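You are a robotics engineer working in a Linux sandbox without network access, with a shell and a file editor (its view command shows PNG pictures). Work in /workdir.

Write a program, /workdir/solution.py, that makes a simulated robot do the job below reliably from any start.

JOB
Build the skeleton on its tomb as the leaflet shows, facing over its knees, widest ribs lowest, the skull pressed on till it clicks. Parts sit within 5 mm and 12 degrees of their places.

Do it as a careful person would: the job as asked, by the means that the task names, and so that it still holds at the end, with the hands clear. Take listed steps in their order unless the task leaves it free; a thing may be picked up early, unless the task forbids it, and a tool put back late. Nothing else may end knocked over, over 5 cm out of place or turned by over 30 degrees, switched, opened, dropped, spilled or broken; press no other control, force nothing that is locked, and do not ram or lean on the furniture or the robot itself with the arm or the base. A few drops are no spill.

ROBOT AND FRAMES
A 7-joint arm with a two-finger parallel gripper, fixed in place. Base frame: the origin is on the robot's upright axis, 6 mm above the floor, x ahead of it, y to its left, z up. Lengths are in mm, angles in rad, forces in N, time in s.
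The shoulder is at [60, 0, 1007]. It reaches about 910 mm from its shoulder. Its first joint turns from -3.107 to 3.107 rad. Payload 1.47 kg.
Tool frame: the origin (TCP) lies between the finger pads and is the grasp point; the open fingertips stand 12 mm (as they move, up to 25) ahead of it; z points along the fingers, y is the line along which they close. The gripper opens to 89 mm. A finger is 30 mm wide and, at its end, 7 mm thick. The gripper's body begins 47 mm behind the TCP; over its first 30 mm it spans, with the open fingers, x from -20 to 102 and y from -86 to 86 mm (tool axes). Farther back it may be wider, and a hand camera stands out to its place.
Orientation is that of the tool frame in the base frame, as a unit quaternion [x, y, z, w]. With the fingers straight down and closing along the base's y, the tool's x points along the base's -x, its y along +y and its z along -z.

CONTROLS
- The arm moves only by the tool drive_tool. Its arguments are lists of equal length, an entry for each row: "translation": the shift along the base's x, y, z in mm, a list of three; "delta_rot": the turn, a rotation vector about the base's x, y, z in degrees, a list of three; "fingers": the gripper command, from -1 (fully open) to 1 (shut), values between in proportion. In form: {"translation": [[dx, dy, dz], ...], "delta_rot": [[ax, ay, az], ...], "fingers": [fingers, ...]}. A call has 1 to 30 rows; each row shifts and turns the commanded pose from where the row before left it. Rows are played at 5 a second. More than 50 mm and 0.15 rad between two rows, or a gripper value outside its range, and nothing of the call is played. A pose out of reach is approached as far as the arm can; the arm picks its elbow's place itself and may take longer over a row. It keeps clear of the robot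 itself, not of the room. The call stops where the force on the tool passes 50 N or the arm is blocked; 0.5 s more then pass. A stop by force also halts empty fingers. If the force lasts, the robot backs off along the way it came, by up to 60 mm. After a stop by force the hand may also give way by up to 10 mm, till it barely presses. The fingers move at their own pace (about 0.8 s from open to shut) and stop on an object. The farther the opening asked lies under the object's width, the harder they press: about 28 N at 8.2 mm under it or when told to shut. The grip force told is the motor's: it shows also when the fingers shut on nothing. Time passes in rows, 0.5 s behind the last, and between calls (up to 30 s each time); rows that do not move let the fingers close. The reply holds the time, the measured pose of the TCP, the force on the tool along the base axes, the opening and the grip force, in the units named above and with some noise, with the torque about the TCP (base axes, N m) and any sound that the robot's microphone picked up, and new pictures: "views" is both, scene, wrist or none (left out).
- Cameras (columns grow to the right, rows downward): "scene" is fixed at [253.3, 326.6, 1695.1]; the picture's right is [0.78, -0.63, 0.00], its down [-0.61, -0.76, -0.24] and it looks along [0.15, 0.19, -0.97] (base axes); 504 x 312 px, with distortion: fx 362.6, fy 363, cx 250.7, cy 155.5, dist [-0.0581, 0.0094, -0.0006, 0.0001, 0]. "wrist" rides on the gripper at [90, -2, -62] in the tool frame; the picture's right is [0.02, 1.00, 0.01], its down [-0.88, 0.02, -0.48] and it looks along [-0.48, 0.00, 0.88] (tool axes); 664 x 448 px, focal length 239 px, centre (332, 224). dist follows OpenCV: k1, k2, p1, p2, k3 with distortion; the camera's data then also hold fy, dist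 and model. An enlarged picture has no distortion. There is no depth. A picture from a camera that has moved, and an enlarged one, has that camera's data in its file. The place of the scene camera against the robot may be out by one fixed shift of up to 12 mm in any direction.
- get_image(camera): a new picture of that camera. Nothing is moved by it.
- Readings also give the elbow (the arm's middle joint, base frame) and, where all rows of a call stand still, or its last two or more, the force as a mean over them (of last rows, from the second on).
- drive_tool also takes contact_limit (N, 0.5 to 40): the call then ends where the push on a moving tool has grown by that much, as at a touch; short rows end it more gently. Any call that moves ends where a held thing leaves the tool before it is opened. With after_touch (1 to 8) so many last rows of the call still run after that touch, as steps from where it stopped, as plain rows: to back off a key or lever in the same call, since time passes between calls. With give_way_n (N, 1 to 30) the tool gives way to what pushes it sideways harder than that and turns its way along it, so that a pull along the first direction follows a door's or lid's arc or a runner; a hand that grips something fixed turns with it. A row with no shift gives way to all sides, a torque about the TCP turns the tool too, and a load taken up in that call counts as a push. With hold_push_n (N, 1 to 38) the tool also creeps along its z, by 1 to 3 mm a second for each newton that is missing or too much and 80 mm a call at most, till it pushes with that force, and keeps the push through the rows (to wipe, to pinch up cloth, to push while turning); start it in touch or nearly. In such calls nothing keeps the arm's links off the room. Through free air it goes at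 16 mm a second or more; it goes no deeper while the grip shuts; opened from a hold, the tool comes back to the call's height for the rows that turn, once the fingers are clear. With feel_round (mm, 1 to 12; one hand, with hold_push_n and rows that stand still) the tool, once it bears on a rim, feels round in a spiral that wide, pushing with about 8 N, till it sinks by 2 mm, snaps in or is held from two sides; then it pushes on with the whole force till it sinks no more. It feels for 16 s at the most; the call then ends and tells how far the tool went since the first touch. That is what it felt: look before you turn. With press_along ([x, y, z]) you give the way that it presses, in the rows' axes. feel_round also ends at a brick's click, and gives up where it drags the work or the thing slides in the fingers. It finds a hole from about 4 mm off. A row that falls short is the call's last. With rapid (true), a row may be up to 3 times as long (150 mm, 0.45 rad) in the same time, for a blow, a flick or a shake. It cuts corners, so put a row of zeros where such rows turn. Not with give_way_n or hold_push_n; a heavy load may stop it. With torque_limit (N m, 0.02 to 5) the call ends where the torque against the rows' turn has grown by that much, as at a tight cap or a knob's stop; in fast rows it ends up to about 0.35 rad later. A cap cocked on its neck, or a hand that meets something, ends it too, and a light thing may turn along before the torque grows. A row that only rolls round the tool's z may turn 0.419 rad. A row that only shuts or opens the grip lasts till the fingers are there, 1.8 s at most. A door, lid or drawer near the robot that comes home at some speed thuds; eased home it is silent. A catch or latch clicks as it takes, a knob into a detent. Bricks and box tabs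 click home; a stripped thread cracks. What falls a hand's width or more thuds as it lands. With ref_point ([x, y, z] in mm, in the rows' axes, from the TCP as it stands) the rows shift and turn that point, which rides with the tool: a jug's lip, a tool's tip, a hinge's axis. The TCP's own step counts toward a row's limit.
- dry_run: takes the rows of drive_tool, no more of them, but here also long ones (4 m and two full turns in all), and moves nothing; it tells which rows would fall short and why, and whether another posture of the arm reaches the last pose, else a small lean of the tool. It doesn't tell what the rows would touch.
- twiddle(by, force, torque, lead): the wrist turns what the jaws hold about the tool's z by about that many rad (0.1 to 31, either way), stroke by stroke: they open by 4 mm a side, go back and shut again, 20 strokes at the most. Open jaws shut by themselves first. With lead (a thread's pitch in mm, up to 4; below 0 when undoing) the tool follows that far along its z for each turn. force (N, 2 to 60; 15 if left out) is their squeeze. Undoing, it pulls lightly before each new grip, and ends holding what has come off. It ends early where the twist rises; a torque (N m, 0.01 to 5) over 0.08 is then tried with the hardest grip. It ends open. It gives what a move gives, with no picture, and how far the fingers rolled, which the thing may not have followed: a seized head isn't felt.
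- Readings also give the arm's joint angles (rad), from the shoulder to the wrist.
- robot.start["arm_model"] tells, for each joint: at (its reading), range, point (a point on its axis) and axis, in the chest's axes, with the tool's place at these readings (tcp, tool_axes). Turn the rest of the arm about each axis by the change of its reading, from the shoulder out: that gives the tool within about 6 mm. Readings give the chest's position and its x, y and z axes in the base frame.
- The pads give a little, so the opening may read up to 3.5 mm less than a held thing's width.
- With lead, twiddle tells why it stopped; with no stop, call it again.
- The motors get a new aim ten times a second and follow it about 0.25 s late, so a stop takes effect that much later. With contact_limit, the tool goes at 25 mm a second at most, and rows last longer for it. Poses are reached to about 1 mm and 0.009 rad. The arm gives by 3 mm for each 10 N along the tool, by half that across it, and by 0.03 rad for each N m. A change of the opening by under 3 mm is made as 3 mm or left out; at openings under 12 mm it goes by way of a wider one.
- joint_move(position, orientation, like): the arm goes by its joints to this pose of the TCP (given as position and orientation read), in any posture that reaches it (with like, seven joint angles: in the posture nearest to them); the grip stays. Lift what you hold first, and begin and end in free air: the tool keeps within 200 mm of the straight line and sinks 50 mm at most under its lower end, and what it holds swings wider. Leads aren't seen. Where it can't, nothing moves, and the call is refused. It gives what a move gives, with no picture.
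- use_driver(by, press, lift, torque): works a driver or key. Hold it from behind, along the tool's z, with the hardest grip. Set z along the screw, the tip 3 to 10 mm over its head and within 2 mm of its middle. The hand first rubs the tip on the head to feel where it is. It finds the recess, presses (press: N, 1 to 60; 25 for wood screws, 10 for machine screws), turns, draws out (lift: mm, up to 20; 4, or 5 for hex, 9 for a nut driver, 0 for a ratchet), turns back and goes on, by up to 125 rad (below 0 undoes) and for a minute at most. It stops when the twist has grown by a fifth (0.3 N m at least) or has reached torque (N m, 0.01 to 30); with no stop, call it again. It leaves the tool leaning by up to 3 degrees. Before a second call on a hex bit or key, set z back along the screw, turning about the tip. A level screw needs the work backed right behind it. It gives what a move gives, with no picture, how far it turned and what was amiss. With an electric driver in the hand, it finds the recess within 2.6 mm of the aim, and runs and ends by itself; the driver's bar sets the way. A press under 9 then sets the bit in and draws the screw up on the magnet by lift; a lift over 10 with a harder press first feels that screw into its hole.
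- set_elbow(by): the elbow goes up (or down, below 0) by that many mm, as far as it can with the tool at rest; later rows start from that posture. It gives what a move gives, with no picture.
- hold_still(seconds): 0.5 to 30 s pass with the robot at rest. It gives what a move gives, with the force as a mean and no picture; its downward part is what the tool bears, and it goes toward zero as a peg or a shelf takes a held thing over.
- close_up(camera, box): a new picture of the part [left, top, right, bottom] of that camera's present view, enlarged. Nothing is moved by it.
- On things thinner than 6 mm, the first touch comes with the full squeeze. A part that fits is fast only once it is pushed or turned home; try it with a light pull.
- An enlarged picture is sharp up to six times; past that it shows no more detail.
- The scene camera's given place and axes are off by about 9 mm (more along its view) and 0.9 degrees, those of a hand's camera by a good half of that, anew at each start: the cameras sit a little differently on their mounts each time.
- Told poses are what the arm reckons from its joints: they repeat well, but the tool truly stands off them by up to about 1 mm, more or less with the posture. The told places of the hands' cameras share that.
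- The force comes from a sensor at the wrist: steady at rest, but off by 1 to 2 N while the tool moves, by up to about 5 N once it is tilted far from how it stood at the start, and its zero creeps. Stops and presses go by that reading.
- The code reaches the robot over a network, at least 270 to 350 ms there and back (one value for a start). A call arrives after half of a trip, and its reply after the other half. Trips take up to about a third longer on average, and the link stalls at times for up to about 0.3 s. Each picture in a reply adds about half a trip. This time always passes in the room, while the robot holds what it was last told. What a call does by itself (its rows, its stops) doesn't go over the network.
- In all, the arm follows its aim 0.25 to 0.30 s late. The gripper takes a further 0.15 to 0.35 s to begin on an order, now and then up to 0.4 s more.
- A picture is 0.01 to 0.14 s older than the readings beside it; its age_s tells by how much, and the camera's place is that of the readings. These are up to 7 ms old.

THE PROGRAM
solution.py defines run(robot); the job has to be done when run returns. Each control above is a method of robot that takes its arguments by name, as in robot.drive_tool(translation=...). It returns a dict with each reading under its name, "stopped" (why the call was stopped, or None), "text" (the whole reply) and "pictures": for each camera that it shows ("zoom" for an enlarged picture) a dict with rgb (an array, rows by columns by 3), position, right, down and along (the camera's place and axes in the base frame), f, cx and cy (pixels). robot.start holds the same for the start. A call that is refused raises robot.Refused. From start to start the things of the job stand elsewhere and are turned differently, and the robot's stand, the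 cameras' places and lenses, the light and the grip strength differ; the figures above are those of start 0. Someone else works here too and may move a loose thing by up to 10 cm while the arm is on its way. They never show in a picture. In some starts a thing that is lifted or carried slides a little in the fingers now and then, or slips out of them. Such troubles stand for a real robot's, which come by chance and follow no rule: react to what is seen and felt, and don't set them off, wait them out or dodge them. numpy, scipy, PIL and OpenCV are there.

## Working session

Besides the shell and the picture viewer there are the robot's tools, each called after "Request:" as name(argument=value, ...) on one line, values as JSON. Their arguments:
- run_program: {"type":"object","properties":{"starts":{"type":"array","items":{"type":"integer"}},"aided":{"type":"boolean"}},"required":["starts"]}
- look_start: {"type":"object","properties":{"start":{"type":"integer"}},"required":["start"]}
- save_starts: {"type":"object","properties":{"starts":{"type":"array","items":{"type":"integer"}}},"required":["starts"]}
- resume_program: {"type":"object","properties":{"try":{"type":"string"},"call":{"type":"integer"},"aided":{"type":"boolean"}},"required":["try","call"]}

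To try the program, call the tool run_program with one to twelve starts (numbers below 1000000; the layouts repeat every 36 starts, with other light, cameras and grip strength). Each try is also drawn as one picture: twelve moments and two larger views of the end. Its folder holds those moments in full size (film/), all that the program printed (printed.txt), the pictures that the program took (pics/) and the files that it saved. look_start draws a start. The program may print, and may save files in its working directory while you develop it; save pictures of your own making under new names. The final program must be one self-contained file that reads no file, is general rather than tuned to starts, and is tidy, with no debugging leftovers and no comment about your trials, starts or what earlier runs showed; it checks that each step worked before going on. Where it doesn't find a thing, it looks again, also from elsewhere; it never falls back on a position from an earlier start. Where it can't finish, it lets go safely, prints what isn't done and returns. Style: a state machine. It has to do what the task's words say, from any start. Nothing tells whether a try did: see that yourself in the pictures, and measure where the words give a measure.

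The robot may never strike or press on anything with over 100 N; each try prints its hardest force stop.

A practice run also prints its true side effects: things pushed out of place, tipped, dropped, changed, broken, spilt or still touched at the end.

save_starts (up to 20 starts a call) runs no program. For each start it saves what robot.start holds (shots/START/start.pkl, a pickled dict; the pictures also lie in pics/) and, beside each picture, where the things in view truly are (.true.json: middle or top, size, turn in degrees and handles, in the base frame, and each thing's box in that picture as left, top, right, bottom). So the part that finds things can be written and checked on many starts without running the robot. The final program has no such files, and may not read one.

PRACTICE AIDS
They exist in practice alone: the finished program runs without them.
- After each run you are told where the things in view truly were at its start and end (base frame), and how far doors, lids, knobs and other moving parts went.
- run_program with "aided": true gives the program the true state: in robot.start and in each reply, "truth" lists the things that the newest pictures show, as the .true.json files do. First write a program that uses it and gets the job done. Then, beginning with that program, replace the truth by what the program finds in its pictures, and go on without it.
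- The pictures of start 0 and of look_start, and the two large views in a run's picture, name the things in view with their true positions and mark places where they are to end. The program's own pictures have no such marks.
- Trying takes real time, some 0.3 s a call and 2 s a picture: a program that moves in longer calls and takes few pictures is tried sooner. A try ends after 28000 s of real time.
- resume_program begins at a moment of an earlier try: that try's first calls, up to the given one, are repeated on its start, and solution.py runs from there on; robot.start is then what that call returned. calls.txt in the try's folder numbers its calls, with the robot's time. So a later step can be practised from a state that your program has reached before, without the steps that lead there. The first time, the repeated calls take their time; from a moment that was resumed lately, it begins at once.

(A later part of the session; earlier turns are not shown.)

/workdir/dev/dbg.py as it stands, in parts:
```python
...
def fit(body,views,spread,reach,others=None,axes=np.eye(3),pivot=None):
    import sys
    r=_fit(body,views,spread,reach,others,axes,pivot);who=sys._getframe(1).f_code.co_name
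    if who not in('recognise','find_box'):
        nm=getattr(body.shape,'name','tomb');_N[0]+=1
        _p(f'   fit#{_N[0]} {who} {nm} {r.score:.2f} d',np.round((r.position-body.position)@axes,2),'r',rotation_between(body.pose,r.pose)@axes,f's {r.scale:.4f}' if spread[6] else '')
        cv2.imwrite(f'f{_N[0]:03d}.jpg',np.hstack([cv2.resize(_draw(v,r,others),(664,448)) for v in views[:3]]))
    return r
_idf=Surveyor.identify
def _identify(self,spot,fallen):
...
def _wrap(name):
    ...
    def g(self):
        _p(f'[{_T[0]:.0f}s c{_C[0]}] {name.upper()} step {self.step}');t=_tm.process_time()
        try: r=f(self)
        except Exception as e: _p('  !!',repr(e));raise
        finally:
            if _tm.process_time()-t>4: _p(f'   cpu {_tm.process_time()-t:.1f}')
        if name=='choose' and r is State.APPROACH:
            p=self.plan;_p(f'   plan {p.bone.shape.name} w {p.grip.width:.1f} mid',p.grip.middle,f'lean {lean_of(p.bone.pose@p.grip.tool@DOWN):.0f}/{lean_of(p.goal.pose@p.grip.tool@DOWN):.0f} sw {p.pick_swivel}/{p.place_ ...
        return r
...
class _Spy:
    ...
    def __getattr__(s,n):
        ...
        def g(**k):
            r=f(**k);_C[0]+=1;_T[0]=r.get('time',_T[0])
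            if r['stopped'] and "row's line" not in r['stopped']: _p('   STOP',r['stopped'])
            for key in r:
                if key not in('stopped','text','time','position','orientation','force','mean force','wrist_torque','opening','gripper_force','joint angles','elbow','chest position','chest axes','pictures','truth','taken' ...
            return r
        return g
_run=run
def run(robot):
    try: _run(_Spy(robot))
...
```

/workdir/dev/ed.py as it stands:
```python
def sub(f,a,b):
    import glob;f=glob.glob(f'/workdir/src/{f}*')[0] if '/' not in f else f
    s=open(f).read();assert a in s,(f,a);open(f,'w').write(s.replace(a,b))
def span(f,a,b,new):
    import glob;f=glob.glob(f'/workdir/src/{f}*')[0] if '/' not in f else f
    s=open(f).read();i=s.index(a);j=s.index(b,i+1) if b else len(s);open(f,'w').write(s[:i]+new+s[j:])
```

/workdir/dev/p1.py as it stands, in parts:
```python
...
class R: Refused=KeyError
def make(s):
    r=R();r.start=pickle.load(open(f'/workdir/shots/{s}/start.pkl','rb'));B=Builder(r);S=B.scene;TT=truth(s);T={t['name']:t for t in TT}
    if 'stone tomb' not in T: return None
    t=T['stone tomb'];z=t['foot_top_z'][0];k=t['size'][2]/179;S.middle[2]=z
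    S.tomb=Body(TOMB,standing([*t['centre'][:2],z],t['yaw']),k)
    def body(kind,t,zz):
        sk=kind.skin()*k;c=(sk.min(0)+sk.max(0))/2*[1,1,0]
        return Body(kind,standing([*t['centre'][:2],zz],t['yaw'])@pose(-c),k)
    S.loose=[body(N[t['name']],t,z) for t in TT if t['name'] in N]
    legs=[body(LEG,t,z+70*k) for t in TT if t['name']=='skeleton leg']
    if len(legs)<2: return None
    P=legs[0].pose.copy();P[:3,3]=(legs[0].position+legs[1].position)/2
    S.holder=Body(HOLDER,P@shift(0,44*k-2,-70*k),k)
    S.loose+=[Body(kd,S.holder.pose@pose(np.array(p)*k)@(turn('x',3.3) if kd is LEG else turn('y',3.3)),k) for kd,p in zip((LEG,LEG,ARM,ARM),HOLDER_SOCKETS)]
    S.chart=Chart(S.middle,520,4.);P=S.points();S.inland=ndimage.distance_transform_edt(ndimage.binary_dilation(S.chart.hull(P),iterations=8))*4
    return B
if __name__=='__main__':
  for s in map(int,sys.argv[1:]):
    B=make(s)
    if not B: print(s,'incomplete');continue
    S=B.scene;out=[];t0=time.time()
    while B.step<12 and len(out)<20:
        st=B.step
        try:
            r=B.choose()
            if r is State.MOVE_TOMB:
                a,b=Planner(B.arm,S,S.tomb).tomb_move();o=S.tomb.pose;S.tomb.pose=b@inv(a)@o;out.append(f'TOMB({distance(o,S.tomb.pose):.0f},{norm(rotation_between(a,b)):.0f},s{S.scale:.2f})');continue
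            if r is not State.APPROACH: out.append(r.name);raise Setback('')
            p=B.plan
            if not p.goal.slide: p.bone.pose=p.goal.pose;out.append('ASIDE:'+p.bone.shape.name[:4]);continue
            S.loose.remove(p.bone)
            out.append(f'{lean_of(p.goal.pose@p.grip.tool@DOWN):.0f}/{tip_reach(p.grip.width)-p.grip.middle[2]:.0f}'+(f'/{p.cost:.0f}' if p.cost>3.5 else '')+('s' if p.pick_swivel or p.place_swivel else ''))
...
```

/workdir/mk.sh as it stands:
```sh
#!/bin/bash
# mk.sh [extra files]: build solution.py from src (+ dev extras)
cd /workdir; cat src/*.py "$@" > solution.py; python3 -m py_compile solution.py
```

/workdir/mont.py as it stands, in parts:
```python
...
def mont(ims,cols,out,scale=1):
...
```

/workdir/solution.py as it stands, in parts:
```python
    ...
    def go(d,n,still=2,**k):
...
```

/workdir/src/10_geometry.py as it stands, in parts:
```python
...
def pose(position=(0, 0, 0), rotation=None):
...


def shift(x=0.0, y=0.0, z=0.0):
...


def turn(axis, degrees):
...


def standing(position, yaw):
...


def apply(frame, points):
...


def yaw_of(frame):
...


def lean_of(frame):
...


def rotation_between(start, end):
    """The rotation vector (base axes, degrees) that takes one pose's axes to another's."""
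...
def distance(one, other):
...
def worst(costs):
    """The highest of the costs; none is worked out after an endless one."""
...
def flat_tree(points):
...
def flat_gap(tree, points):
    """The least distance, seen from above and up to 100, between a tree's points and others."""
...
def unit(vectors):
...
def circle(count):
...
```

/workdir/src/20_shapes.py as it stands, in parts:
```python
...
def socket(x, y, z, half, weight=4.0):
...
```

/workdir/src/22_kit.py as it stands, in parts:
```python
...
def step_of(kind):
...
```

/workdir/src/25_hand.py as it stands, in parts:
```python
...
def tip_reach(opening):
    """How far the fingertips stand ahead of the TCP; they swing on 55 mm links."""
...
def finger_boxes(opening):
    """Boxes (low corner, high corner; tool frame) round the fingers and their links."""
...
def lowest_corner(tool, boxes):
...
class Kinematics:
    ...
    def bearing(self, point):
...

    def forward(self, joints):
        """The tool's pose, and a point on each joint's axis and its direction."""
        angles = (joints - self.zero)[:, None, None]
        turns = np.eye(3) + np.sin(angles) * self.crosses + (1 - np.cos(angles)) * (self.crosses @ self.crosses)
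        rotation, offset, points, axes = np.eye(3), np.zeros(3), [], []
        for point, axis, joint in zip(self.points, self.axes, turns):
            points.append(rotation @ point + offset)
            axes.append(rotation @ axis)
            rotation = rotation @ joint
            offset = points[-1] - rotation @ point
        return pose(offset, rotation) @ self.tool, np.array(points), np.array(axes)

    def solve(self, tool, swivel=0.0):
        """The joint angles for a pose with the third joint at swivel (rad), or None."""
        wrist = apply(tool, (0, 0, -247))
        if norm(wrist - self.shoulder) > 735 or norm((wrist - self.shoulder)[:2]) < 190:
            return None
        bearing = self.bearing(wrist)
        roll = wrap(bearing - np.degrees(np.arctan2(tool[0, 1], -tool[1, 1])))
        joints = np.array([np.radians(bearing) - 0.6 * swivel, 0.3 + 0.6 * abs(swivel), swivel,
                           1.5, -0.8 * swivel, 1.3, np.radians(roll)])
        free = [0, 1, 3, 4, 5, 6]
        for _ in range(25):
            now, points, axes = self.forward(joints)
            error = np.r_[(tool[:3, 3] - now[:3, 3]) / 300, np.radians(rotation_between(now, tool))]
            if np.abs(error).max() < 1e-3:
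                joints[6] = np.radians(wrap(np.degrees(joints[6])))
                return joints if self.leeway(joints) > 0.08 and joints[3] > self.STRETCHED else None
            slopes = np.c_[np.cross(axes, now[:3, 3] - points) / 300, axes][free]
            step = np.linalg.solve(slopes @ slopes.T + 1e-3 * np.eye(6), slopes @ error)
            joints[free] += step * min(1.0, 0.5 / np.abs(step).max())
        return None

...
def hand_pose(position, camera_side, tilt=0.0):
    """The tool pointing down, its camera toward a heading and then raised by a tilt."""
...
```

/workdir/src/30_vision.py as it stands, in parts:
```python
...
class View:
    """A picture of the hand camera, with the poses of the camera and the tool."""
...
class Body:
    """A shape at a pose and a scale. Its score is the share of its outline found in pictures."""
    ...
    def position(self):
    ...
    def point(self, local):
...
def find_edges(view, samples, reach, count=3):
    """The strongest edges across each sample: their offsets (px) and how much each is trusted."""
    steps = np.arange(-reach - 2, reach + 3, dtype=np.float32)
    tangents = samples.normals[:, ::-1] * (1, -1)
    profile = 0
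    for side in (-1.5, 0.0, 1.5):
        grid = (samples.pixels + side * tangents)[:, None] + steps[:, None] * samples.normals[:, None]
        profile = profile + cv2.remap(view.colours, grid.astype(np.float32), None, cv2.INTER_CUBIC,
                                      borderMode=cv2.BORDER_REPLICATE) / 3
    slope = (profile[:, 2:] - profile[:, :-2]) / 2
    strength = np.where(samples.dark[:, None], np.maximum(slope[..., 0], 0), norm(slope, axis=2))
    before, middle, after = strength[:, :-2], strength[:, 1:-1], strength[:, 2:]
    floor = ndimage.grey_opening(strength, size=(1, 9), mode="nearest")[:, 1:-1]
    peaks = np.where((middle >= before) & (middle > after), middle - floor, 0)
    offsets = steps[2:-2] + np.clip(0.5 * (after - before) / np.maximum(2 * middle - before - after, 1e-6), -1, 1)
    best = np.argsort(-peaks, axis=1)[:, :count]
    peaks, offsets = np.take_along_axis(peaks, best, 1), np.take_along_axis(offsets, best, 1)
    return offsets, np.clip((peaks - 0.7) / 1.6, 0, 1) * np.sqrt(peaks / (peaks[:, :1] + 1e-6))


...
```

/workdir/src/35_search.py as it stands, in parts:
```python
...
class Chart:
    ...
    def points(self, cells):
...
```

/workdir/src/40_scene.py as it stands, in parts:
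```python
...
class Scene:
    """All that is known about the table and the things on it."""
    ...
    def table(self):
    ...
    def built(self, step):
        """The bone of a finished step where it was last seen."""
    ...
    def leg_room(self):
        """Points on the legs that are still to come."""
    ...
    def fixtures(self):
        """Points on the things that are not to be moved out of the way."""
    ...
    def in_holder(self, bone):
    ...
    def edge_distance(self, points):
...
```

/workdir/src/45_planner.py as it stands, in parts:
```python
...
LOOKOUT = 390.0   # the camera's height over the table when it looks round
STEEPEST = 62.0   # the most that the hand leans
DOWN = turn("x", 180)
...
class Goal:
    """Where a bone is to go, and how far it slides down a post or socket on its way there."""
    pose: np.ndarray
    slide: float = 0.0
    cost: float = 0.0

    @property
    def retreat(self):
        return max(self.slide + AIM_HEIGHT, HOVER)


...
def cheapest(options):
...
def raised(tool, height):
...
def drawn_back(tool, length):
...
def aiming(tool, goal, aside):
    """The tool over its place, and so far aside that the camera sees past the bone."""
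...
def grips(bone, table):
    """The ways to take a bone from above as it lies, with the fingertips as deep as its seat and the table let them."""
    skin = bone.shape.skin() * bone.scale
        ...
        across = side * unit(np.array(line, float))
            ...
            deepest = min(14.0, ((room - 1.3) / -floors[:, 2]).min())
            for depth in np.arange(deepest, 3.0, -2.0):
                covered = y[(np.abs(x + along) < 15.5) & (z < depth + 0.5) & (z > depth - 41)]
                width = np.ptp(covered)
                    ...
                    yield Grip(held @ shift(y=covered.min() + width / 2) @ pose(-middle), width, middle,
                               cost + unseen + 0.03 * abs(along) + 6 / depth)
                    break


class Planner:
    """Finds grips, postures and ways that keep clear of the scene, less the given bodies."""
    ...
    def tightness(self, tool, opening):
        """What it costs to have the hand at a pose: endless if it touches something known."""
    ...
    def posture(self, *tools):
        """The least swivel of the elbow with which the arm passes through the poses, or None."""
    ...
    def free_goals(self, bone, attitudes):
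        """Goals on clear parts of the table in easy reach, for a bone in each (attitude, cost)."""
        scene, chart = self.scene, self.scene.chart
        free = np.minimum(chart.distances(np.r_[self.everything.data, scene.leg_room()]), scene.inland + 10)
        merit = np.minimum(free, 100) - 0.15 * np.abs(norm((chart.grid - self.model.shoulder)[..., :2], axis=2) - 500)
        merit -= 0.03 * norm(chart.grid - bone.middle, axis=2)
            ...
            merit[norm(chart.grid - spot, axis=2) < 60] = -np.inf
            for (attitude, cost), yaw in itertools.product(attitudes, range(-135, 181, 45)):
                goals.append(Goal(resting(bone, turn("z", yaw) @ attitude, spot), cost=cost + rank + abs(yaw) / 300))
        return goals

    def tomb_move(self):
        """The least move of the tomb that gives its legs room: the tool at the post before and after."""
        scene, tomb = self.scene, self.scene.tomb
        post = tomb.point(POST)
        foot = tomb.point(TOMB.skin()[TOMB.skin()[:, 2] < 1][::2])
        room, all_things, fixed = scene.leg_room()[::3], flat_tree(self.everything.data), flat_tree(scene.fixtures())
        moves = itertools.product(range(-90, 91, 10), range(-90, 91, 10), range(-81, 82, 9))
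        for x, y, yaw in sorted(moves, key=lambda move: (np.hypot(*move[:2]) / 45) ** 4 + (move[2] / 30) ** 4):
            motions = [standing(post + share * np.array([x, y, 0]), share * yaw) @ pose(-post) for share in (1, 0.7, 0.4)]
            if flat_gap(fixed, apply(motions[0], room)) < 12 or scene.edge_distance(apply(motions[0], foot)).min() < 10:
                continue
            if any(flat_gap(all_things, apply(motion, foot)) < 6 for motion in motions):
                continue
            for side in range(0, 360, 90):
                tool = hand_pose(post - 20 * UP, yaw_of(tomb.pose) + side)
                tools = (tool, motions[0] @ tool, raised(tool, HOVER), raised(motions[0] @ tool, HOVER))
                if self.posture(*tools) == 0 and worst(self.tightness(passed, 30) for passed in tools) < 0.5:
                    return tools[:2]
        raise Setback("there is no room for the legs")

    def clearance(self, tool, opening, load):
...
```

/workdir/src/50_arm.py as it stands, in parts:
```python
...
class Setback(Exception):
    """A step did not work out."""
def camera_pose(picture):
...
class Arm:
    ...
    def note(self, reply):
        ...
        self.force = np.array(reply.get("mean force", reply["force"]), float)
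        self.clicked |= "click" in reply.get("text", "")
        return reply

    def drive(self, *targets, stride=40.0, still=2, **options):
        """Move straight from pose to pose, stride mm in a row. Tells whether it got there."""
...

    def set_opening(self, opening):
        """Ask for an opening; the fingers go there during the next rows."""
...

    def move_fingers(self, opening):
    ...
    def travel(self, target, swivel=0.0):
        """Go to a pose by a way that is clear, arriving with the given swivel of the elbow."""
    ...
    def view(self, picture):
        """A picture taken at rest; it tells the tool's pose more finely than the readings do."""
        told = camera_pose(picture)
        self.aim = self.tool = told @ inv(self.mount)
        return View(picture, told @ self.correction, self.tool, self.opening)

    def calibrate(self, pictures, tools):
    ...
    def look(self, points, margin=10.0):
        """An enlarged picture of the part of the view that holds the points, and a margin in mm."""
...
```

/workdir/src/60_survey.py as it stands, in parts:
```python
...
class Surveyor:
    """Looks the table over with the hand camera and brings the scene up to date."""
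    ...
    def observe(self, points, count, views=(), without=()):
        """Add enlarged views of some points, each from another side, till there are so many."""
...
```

```bash
cd /workdir/dev; python3 - <<'E'
from ed import *
sub('50','''self.clicked |= "click" in reply.get("text", "")''','''self.clicked |= any(sound in str(reply.get("heard")) for sound in ("click", "snap"))''')
sub('50','''        """A picture taken at rest; it tells the tool's pose more finely than the readings do."""
        told = camera_pose(picture)
        self.aim = self.tool = told @ inv(self.mount)
        return View(picture, told @ self.correction, self.tool, self.opening)
''','''        told = camera_pose(picture)
        return View(picture, told @ self.correction, told @ inv(self.mount), self.opening)
''')
sub('50','    def set_opening','''    def settle(self, target):
        """Go to a pose in free air; the moves that follow make up for how far the tool stands off it."""
        self.drive(target, stride=8)
        self.aim = self.tool

    def lower(self, target, stride):
        """Go down gently, on past passing touches. Tells how far the tool stays above the target."""
        for _ in range(5):
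            height = self.tool[2, 3]
            if self.drive(target, stride=stride, contact_limit=7) or self.tool[2, 3] > height - 0.7:
                break
        return self.tool[2, 3] - target[2, 3]

    def set_opening''')
sub('30','np.maximum(slope[..., 0], 0), norm','np.maximum(slope[..., 0], -0.6 * slope[..., 0]), norm')
sub('45','''    """Where a bone is to go, and how far it slides down a post or socket on its way there."""
    pose: np.ndarray
''','''    """Where a bone is to go. For a step of the leaflet it slides down the post or into a socket."""
    pose: np.ndarray
    step: int = None
''')
sub('45','''            for depth in np.arange(deepest, 3.0, -2.0):
''','''            for depth in np.arange(deepest, 3.0, -3.0):
''')
sub('45','''+ 6 / depth)
                    break
''','''+ 6 / depth)
''')
span('45','    def tomb_move','            for side in range(0, 360, 90)','''    def tomb_move(self):
        """The least move that brings the tomb in easy reach with room for its legs: the tool at
        the post before and after."""
        scene, tomb = self.scene, self.scene.tomb
        post = tomb.point(POST)
        farthest = max(EASY_REACH - 10, self.model.reach(post) - 38)
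        bulk = np.vstack([tomb.skin()[TOMB.skin()[:, 2] < 1]] + [scene.built(step).skin() for step in scene.placed])[::2]
        room, all_things, fixed = scene.leg_room()[::3], flat_tree(self.everything.data), flat_tree(scene.fixtures())
        margin = min(6, flat_gap(all_things, bulk))
        moves = itertools.product(range(-90, 91, 10), range(-90, 91, 10), range(-81, 82, 9))
        for x, y, yaw in sorted(moves, key=lambda move: (np.hypot(*move[:2]) / 45) ** 4 + (move[2] / 30) ** 4):
            way = np.array([x, y, 0])
            motions = [standing(post + share * way, share * yaw) @ pose(-post) for share in (1, 0.7, 0.4)]
            if (self.model.reach(post + way) > farthest or flat_gap(fixed, apply(motions[0], room)) < 12
                    or scene.edge_distance(apply(motions[0], bulk)).min() < 5
                    or any(flat_gap(all_things, apply(motion, bulk)) < margin for motion in motions)):
                continue
''')
sub('45','''        raise Setback("there is no room for the legs")
''','''        return None

    def nudge(self, bone):
        """A stroke of the shut fingers that pushes a bone into the open: the tool at its start and end."""
        things, skin, middle = flat_tree(self.everything.data), bone.skin(), bone.middle
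        ways = [way for way in map(heading, range(0, 360, 20))
                if flat_gap(things, skin + 20 * way) > min(flat_gap(things, skin) - 2, 3)
                and self.scene.edge_distance([middle + 60 * way])[0] > 45]
        for way in sorted(ways, key=lambda way: 0.4 * abs(self.model.reach(middle + 50 * way) - 500)
                          - flat_gap(things, skin + 50 * way)):
            behind = ((middle - skin) @ way)[np.abs(np.cross(skin - middle, way)[:, 2]) < 20].max() + 21
            for tilt, twist in itertools.product((0, 25, -25), (90, -90, 0, 180)):
                tool = hand_pose(middle - behind * way, np.degrees(np.arctan2(way[1], way[0])) + twist, tilt)
                tool = raised(tool, skin[:, 2].min() + 2.5 - lowest_corner(tool, finger_boxes(0)))
                tools = [pose(length * way) @ tool for length in range(0, 61, 15)] + [raised(tool, HOVER)]
                if worst(self.tightness(passed, 0) for passed in tools) < 1 and self.posture(*tools) == 0:
                    return tools[0], tools[-2]
        raise Setback(f"there is no way to take the {bone.shape.name}")
''')
sub('45','STEEPEST = ','EASY_REACH = 665.0  # the post must not be farther from the shoulder\nSTEEPEST = ')
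sub('25','    def forward','''    def reach(self, points):
        return norm((points - self.shoulder)[..., :2], axis=-1)

    def forward''')
sub('25','norm((wrist - self.shoulder)[:2])','self.reach(wrist)')
sub('45','norm((chart.grid - self.model.shoulder)[..., :2], axis=2)','self.model.reach(chart.grid)')
E
cat > ../src/70_builder.py <<'E'
# ---------------------------------------------------------------- the state machine

class State(Enum):
    SURVEY = auto()
    MOVE_TOMB = auto()
    CHOOSE = auto()
    NUDGE = auto()
    APPROACH = auto()
    GRIP = auto()
    CARRY = auto()
    SET_DOWN = auto()
    INSERT = auto()
    RELEASE = auto()
    PRESS = auto()
    INSPECT = auto()
    RECOVER = auto()
    GIVE_UP = auto()
    DONE = auto()


class Builder:
    """Each state has a method of its name, which does its work, checks it and gives the next state."""

    PATIENCE = 10  # setbacks in one step before the job is given up

    def __init__(self, robot):
        overhead = camera_pose(robot.start["pictures"]["scene"])
        level = robot.start["chest position"][2] - 270.0
        self.scene = Scene(apply(overhead, (0, 0, (level - overhead[2, 3]) / overhead[2, 2])))
        self.arm = Arm(robot, self.scene)
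        self.surveyor = Surveyor(self.arm, self.scene)
        self.plan = None
        self.failed_grips = []
        self.setbacks = Counter()
        self.tries = 0
        self.skull_home = False

    def run(self):
        state = State.SURVEY
        while state is not State.DONE:
            if self.setbacks[self.step] >= self.PATIENCE:
                state = State.GIVE_UP
            try:
                state = getattr(self, state.name.lower())()
            except (Setback, self.arm.robot.Refused) as setback:
                print(f"{state.name}: {setback}")
                self.setbacks[self.step] += 1
                state = State.DONE if state is State.GIVE_UP else State.RECOVER

    # ---- the states

    def survey(self):
        self.surveyor.survey()
        scene = self.scene
        cramped = flat_gap(flat_tree(scene.fixtures()), scene.leg_room()) < 4
        far = self.arm.model.reach(scene.tomb.point(POST)) > EASY_REACH
        return State.MOVE_TOMB if (cramped or far) and self.step <= step_of(PELVIS) else State.CHOOSE

    def move_tomb(self):
        """Take most of the tomb's weight by its post and slide it to where it can be worked on."""
        arm, scene = self.arm, self.scene
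        move = Planner(arm, scene, scene.tomb, *scene.placed).tomb_move()
        if move is None:
            return State.CHOOSE
        hold = inv(scene.tomb.pose) @ move[0]
        arm.set_opening(30)
        arm.travel(raised(move[0], HOVER))
        self.measure_tomb([arm.look(scene.tomb.skin())])
        if arm.lower(scene.tomb.pose @ hold, stride=5) > 3:
            raise Setback("the fingers met something on their way to the post")
        unloaded, height = arm.force[2], arm.aim[2, 3]
        arm.move_fingers(0)
        while unloaded - arm.force[2] < 12 and arm.tool[2, 3] < height + 1.5 and arm.aim[2, 3] < height + 20:
            arm.drive(raised(arm.aim, 1.5))
        lift = arm.aim[2, 3] - height
        arm.drive(raised(move[1], lift), stride=3)
        arm.drive(move[1], stride=1.5)
        arm.move_fingers(30)
        scene.tomb.pose = arm.tool @ inv(hold)
        scene.tomb.pose = standing((*scene.tomb.position[:2], scene.table), yaw_of(scene.tomb.pose))
        arm.drive(raised(arm.aim, HOVER), stride=10, still=3)
        self.measure_tomb([arm.look(scene.tomb.skin())])
        return State.CHOOSE

    def choose(self):
        """Plan the next move: clear the legs' room, else do the next step, else make its bone easier to take."""
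        if step_of(SKULL) in self.scene.placed and not self.skull_home:
            return State.PRESS
        if self.step == len(STEPS):
            return State.INSPECT
        if not self.candidates():
            raise Setback(f"no {STEPS[self.step][0].name} is found")
        self.plan = (cheapest(self.plan_aside(bone) for bone in self.scene.loose if self.hinders_legs(bone))
                     or self.plan_step() or cheapest(self.plan_aside(bone) for bone in self.candidates()))
        return State.APPROACH if self.plan else State.NUDGE

    def nudge(self):
        arm = self.arm
        bones = [bone for bone in self.candidates() if not self.scene.in_holder(bone)]
        if not bones:
            raise Setback(f"there is no way to take the {STEPS[self.step][0].name}")
        start, end = Planner(arm, self.scene, bones[0]).nudge(bones[0])
        arm.set_opening(0)
        arm.travel(raised(start, HOVER))
        self.scene.loose.remove(bones[0])
        if arm.lower(start, stride=5) < 3:
            arm.drive(end, stride=4, contact_limit=4)
        arm.drive(raised(arm.aim, 40), stride=10)
        self.setbacks[self.step] += 1
        return State.SURVEY

    def approach(self):
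        """Go over the bone and see that it is still as it was planned for."""
        arm, plan, bone = self.arm, self.plan, self.plan.bone
        self.failed_grips.append(plan.grip)
        arm.set_opening(plan.grip.opening)
        arm.travel(drawn_back(bone.pose @ plan.grip.tool, HOVER), plan.pick_swivel)
        self.scene.loose.remove(bone)
        plan.bone = self.measure_loose(bone)
        if distance(plan.bone.pose, bone.pose) < 3 and norm(rotation_between(plan.bone.pose, bone.pose)) < 5:
            return State.GRIP
        self.scene.loose.append(plan.bone)
        self.failed_grips.pop()
        self.setbacks[self.step] += 0.3
        return State.CHOOSE

    def grip(self):
        arm, grip, bone = self.arm, self.plan.grip, self.plan.bone
        tool = bone.pose @ grip.tool
        if not arm.drive(tool, stride=5, contact_limit=5):
            if distance(arm.tool, tool) > 2.5:
                raise Setback(f"the fingers met something on their way to the {bone.shape.name}")
            arm.drive(raised(arm.aim, 0.8))
        before = arm.tool
        arm.move_fingers(0)
        if not -4.5 < arm.opening - grip.width < 2.5:
            raise Setback(f"the fingers did not close on the {bone.shape.name}")
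        arm.held = bone.at(inv(before) @ bone.pose)
        arm.drive(raised(arm.aim, 20), stride=5, still=0)
        self.check_hold()
        self.tries = 0
        return State.CARRY

    def carry(self):
        arm, plan = self.arm, self.plan
        arm.travel(aiming(plan.goal.pose @ inv(arm.held.pose), plan.goal, plan.aside), plan.place_swivel)
        self.check_hold()
        return State.SET_DOWN if plan.goal.step is None else State.INSERT

    def set_down(self):
        arm, plan = self.arm, self.plan
        self.measure_hold(arm.look(apply(arm.tool, arm.held.skin())))
        tool = plan.goal.pose @ inv(arm.held.pose)
        arm.drive(raised(tool, AIM_HEIGHT), stride=10)
        arm.lower(raised(tool, -0.5), stride=2)
        self.open_and_withdraw()
        self.setbacks[self.step] += 0.7
        self.scene.loose.append(self.measure_loose(plan.bone.at(plan.goal.pose)))
        self.failed_grips = []
        return State.CHOOSE

    def insert(self):
        """Line the bone up by a picture that shows both it and its post or socket, and lower it home."""
        arm, plan = self.arm, self.plan
        mouth = plan.goal.pose[:3, 3] + (0 if arm.held.shape.pegged else plan.goal.slide) * UP
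        close = arm.look(np.r_[apply(arm.tool, arm.held.skin()), mouth + 12 * np.c_[circle(8), np.zeros(8)]], 5)
        held = self.measure_hold(close)
        goal = plan.goal = self.measure_place([close, arm.look(self.scene.tomb.skin())], held)
        seat = goal.pose @ inv(arm.held.pose)
        arm.drive(raised(seat, goal.slide + AIM_HEIGHT), stride=10, still=0)
        arm.settle(raised(seat, goal.slide + 6))
        arm.settle(raised(seat, goal.slide + 2.5))
        arm.clicked = False
        home = (arm.lower(raised(seat, goal.slide - 7), stride=1.2) < 3
                and arm.lower(raised(seat, -0.5), stride=4) < (6 if held.shape is SKULL else 4))
        self.check_hold()
        if home:
            return State.RELEASE
        arm.drive(raised(seat, goal.slide + AIM_HEIGHT), stride=6)
        arm.drive(aiming(seat, goal, plan.aside), stride=10, still=3)
        self.check_hold()
        self.tries += 1
        if self.tries > 3:
            raise Setback(f"the {held.shape.name} does not go home")
        return State.INSERT

    def release(self):
        arm, scene, step = self.arm, self.scene, self.plan.goal.step
        self.open_and_withdraw()
        place = scene.place(step)
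        seen = fit(place, [arm.look(place.skin())], (0.5, 0.5, 1, 1.5, 1.5, 4, 0), 4.0, scene.points(clutter=False))
        if seen.score < 0.35:
            raise Setback(f"the {place.shape.name} is not seen in its place")
        scene.placed[step] = inv(scene.tomb.pose) @ seen.pose
        self.skull_home |= place.shape is SKULL and arm.clicked
        self.failed_grips = []
        return State.CHOOSE

    def press(self):
        """Press on the skull with shut fingers, ever harder and giving way sideways, till it clicks."""
        arm = self.arm
        crown = self.scene.place(step_of(SKULL)).point((0, 0, SKULL.skin()[:, 2].max()))
        tool = hand_pose(crown + tip_reach(0) * UP, arm.model.bearing(crown))
        arm.set_opening(0)
        arm.travel(raised(tool, 25))
        unloaded, arm.clicked = arm.force, False
        arm.lower(tool, stride=3)
        for _ in range(30):
            push, clicked = arm.force - unloaded, arm.clicked
            if push[2] > 44 or not arm.drive(shift(*np.clip(0.4 * push[:2], -1.5, 1.5), -2.5) @ arm.aim, stride=1.3) or clicked:
                break
        arm.drive(raised(tool, 35), stride=6)
        self.skull_home = arm.clicked
        if not self.skull_home:
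            raise Setback("the skull did not click")
        return State.CHOOSE

    def inspect(self):
        """Look at the skeleton from three sides. The stack is right if its top is."""
        scene = self.scene
        steps = [step for step, (kind, _) in enumerate(STEPS) if kind in (LEG, SHOULDERS, SKULL, ARM)]
        views = self.surveyor.observe(np.vstack([scene.place(step).skin() for step in steps]), 3,
                                      without=(scene.tomb, *scene.placed))
        self.measure_tomb(views)
        for step in steps:
            place = scene.place(step)
            seen = fit(scene.built(step), views, (1, 1, 1, 2, 2, 3, 0), 4.0, scene.points(step, clutter=False))
            if (seen.score < 0.35 or distance(seen.pose, place.pose) > 4.5
                    or norm(rotation_between(seen.pose, place.pose)) > 11):
                if place.shape.pegged:
                    del scene.placed[step]
                    raise Setback(f"one {place.shape.name} is out of place")
                print(f"Not confirmed: the {place.shape.name} is not seen in its place.")
        print("All bones are on the tomb and the skull has clicked.")
        return State.DONE

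    def recover(self):
        self.let_go()
        return State.SURVEY

    def give_up(self):
        undone = [kind.name for step, (kind, _) in enumerate(STEPS) if step not in self.scene.placed]
        print("Not done:", ", ".join(undone + ["the skull's click"] * (not self.skull_home)) or "the last check")
        self.let_go()
        return State.DONE

    # ---- what to do next

    @property
    def step(self):
        """The first step that is not done."""
        return next(step for step in itertools.count() if step not in self.scene.placed)

    def candidates(self):
        return [bone for bone in self.scene.loose if bone.shape is STEPS[self.step][0]]

    def goals(self, step):
        place = self.scene.place(step)
        slide = PEG_LENGTH * place.scale if place.shape.pegged else self.scene.tomb.point(POST)[2] - place.position[2]
        return [Goal(place.pose @ turn("z", yaw), step, slide) for yaw in place.shape.symmetries]

    def plan_step(self):
        """The best plan for the next step. Of a pair of limbs, the first leaves the other the side that suits it."""
        arm, scene, kind, bones = self.arm, self.scene, STEPS[self.step][0], self.candidates()
        sides = [step for step in range(len(STEPS)) if STEPS[step][0] is kind and step not in scene.placed]
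        plans = []
        for bone, step in itertools.product(bones, sides if kind.pegged else sides[:1]):
            plan = Planner(arm, scene, bone).plan(bone, self.goals(step), self.failed_grips)
            if plan and kind.pegged and len(bones) == len(sides) == 2:
                sequel = Planner(arm, scene, *bones).plan(bones[bone is bones[0]], self.goals(sum(sides) - step))
                plan.cost += sequel.cost if sequel else 30
            plans.append(plan)
        return cheapest(plans)

    def hinders_legs(self, bone):
        """Whether a bone lies where a leg goes, or would be shut in by it."""
        room = self.scene.leg_room()
        gap = flat_gap(flat_tree(bone.skin()), room)
        if gap > 50 or bone.shape is LEG or self.scene.in_holder(bone):
            return False
        return gap < 6 or not Planner(self.arm, self.scene, bone, reserved=room).plan(bone, self.goals(step_of(bone.shape)))

    def plan_aside(self, bone):
        """A plan to put a bone down in the clear: a limb on its side, another bone as upright as it gets."""
        kind = bone.shape
        attitudes = [] if self.scene.in_holder(bone) else [bone.pose]
        for (_, line, _), angle in itertools.product(kind.holds, (90, -90)):
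            tipped = bone.pose @ pose(rotation=Rotation.from_rotvec(angle * unit(np.array(line)), degrees=True).as_matrix())
            if abs(tipped[2, "xy".find(kind.tumbles_about)]) > 0.95 if kind.pegged else lean_of(tipped) < lean_of(bone.pose) - 20:
                attitudes.append(tipped)
        planner = Planner(self.arm, self.scene, bone)
        return planner.plan(bone, planner.free_goals(bone, attitudes), self.failed_grips)

    # ---- checks

    def check_hold(self):
        if self.arm.opening < 3:
            self.arm.held = None
            raise Setback(f"the {self.plan.bone.shape.name} is no longer in the fingers")

    def measure_loose(self, bone):
        """See exactly how a bone lies under the hand."""
        lean = 3 if lean_of(bone.pose) > 0.01 else 0
        seen = fit(bone, [self.arm.look(bone.skin(), 15)], (4, 4, 0.1, lean, lean, 8, 0), 4.0,
                   self.scene.points(clutter=False))
        if seen.score < FOUND:
            raise Setback(f"the {bone.shape.name} is no longer as it was")
        return seen

    def measure_hold(self, view):
        """See how the bone sits in the fingers; it counts as slid only if that fits the picture better."""
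        expected = self.arm.held.at(view.tool @ self.arm.held.pose)
        about = dict(axes=view.tool[:3, :3], pivot=apply(view.tool, self.plan.grip.middle))
        firm = fit(expected, [view], (0.4, 1, 0.4, 2, 2, 4, 0), 2.0, **about)
        slid = fit(expected, [view], (3, 1, 3, 3, 10, 5, 0), 6.0, **about)
        seen = slid if slid.score > firm.score + 0.05 else firm
        if seen.score < 0.4:
            raise Setback(f"the {seen.shape.name} is not seen well in the fingers")
        self.arm.held = seen.at(inv(view.tool) @ seen.pose)
        return seen

    def measure_tomb(self, views, *held):
        scene = self.scene
        others = np.vstack([scene.points(scene.tomb, clutter=False)] + [bone.skin() for bone in held])
        tomb = fit(scene.tomb, views, (3, 3, 0, 0, 0, 2, 0), 3.0, others)
        if tomb.score < 0.4:
            raise Setback("the tomb is no longer where it was")
        scene.tomb.pose = tomb.pose

    def measure_place(self, views, held):
        """See where the tomb or, for an arm, the shoulder bone is now. Gives the goal."""
        scene, offset = self.scene, np.eye(4)
        if held.shape is ARM:
            step = step_of(SHOULDERS)
            seen = fit(scene.built(step), views, (1, 1, 0.2, 0.3, 0.5, 2, 0), 3.0,
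                       np.r_[scene.points(step, clutter=False), held.skin()])
            if seen.score < 0.4:
                raise Setback("the shoulder bone is no longer where it was")
            offset = seen.pose @ inv(scene.place(step).pose)
        else:
            self.measure_tomb(views, held)
        goal = min(self.goals(self.plan.goal.step), key=lambda goal: norm(rotation_between(goal.pose, held.pose)))
        return replace(goal, pose=offset @ goal.pose)

    # ---- letting go

    def open_and_withdraw(self):
        self.arm.move_fingers(self.plan.grip.opening - 4)
        self.arm.held = None
        self.arm.drive(drawn_back(self.arm.aim, self.plan.goal.retreat), stride=10, still=3)

    def let_go(self):
        """Get the hand clear, laying whatever it holds on a free part of the table."""
        arm = self.arm
        arm.drive(still=4)
        if arm.held and arm.opening > 3:
            arm.drive(raised(arm.aim, 20), stride=5)
            bone = arm.held.at(hand_pose(arm.tool[:3, 3], arm.model.bearing(self.scene.middle), 10) @ arm.held.pose)
            tool = cheapest(Planner(arm, self.scene).free_goals(bone, [bone.pose])).pose @ inv(arm.held.pose)
            arm.travel(raised(tool, 40))
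            arm.drive(raised(tool, -20), stride=3, contact_limit=3)
        arm.move_fingers(max(arm.opening + PLAY, 30))
        arm.held = None
        arm.drive(drawn_back(arm.aim, 40), stride=8)


def run(robot):
    Builder(robot).run()
E
python3 - <<'E'
from ed import *
sub('45','for a bone in each (attitude, cost)."""','for a bone in any of the attitudes."""')
sub('45','for (attitude, cost), yaw in','for attitude, yaw in')
sub('45','''spot), cost=cost + rank + abs(yaw) / 300))''','''spot),
                                  cost=lean_of(attitude) / 10 + rank + abs(yaw) / 300))''')
f='/workdir/dev/p1.py'
sub(f,'''    while B.step<12''','''    out.append(f'r{B.arm.model.reach(S.tomb.point(POST)):.0f}');B.surveyor.survey=lambda:0;first=B.survey();B.skull_home=True
    while B.step<12''')
sub(f,"r=B.choose()","r=first if first is State.MOVE_TOMB else B.choose();first=None")
sub(f,"            if r is not State.APP","            if r is State.NUDGE: b=B.candidates()[0];u,v=Planner(B.arm,S,b).nudge(b);b.pose=pose((v-u)[:3,3]*.8)@b.pose;out.append('NUDGE');continue\n            if r is not State.APP")
sub(f,"S.loose.remove(p.bone)","S.loose.remove(p.bone);st=p.goal.step")
f='/workdir/dev/dbg.py'
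sub(f,"aside {p.aside} cost","aside {p.aside:.0f} to {p.goal.step} cost")
sub(f,"    return r\n_idf","""        _pk.dump(dict(who=who,name=nm,pose=body.pose,scale=body.scale,out=r.pose,score=r.score,spread=spread,reach=reach,others=None if others is None else others.astype(np.float32),axes=axes,pivot=pivot,
            views=[dict(jpg=cv2.imencode('.jpg',v.rgb,[1,97])[1],f=v.f,cx=v.centre[0]+.5,cy=v.centre[1]+.5,camera=v.camera,tool=v.tool,opening=v.opening) for v in views]),open(f'f{_N[0]:03d}.pkl','wb'))
    return r
_idf""")
sub(f,"_run=run\n","""_lr=Surveyor.look_round
def _look_round(self):
    V=_lr(self);_pk.dump(dict(views=[dict(jpg=cv2.imencode('.png',v.rgb)[1],f=v.f,cx=v.centre[0]+.5,cy=v.centre[1]+.5,camera=v.camera,tool=v.tool,opening=v.opening) for v in V]),open(f'round{self.rounds}.pkl','wb'));return V
Surveyor.look_round=_look_round
_run=run
""")
open('/workdir/dev/lib.py','a').write('''KINDS={k.name:k for k,_ in STEPS};KINDS['tomb']=TOMB
def load_fit(f):
    d=pickle.load(open(f,'rb'));d['views']=[View(dict(rgb=cv2.imdecode(v['jpg'],1),f=v['f'],cx=v['cx'],cy=v['cy']),v['camera'],v['tool'],v['opening']) for v in d['views']]
    if 'name' in d: d['body']=Body(KINDS[d['name']],d['pose'],d['scale'])
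    return d
''')
E
cat > ../ov.py <<'E'
import sys,cv2
from mont import mont
ims=[]
for n in sys.argv[4:]:
    im=cv2.imread(f'{sys.argv[1]}/f{int(n):03d}.jpg' if n.isdigit() else f'{sys.argv[1]}/{n}');ims+=[im[:,i:i+664] for i in range(0,im.shape[1],664)]
mont(ims,int(sys.argv[2]),'tmp/m.png',float(sys.argv[3]))
E
export OMP_NUM_THREADS=1 OPENBLAS_NUM_THREADS=1; (python3 p1.py 2 4 6 7 > ../tmp/a.txt & python3 p1.py 18 20 22 > ../tmp/b.txt; wait); cat ../tmp/a.txt ../tmp/b.txt; cd ..; ./mk.sh dev/dbg.py; df -h . | tail -1
```

```text
2 r644 5/4/6s 5/3s 40/12 40/5 35/5 25/6 5/7 5/7 NUDGE NOWAY 0/14 0/11 0/14 29s
4 r632 ASIDE:vert 5/7 5/6 35/9 40/5 35/5 25/6 5/7 5/7 0/7 0/14 20/11/4 5/14s 72s
6 r577 ASIDE:vert 0/5 0/5 ASIDE:pelv 40/12 40/5 35/5 20/6 5/7 5/7 0/7 10/14 5/11 0/14 32s
7 r438 5/7 5/6 30/7 40/5 ASIDE:vert 40/5 35/6s 5/7 5/7 0/7 10/14s 0/11 0/14 29s
18 r507 ASIDE:wide 0/5 5/6 ASIDE:pelv ASIDE:pelv ASIDE:pelv ASIDE:pelv ASIDE:pelv ASIDE:pelv ASIDE:pelv ASIDE:pelv ASIDE:pelv ASIDE:pelv ASIDE:pelv ASIDE:pelv ASIDE:pelv ASIDE:pelv ASIDE:pelv ASIDE:pelv 133s
20 r592 5/5 5/5 40/10 35/4 25/5 5/6 5/6 0/7 0/6 0/14 0/14/6 56/5/7 38s
22 r568 5/6 0/4 35/9 40/5 35/5 20/6 5/7 5/7 0/7 10/14s 0/11 0/14 21s
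/dev/vda        252G  2.1G   80G   3% /
```

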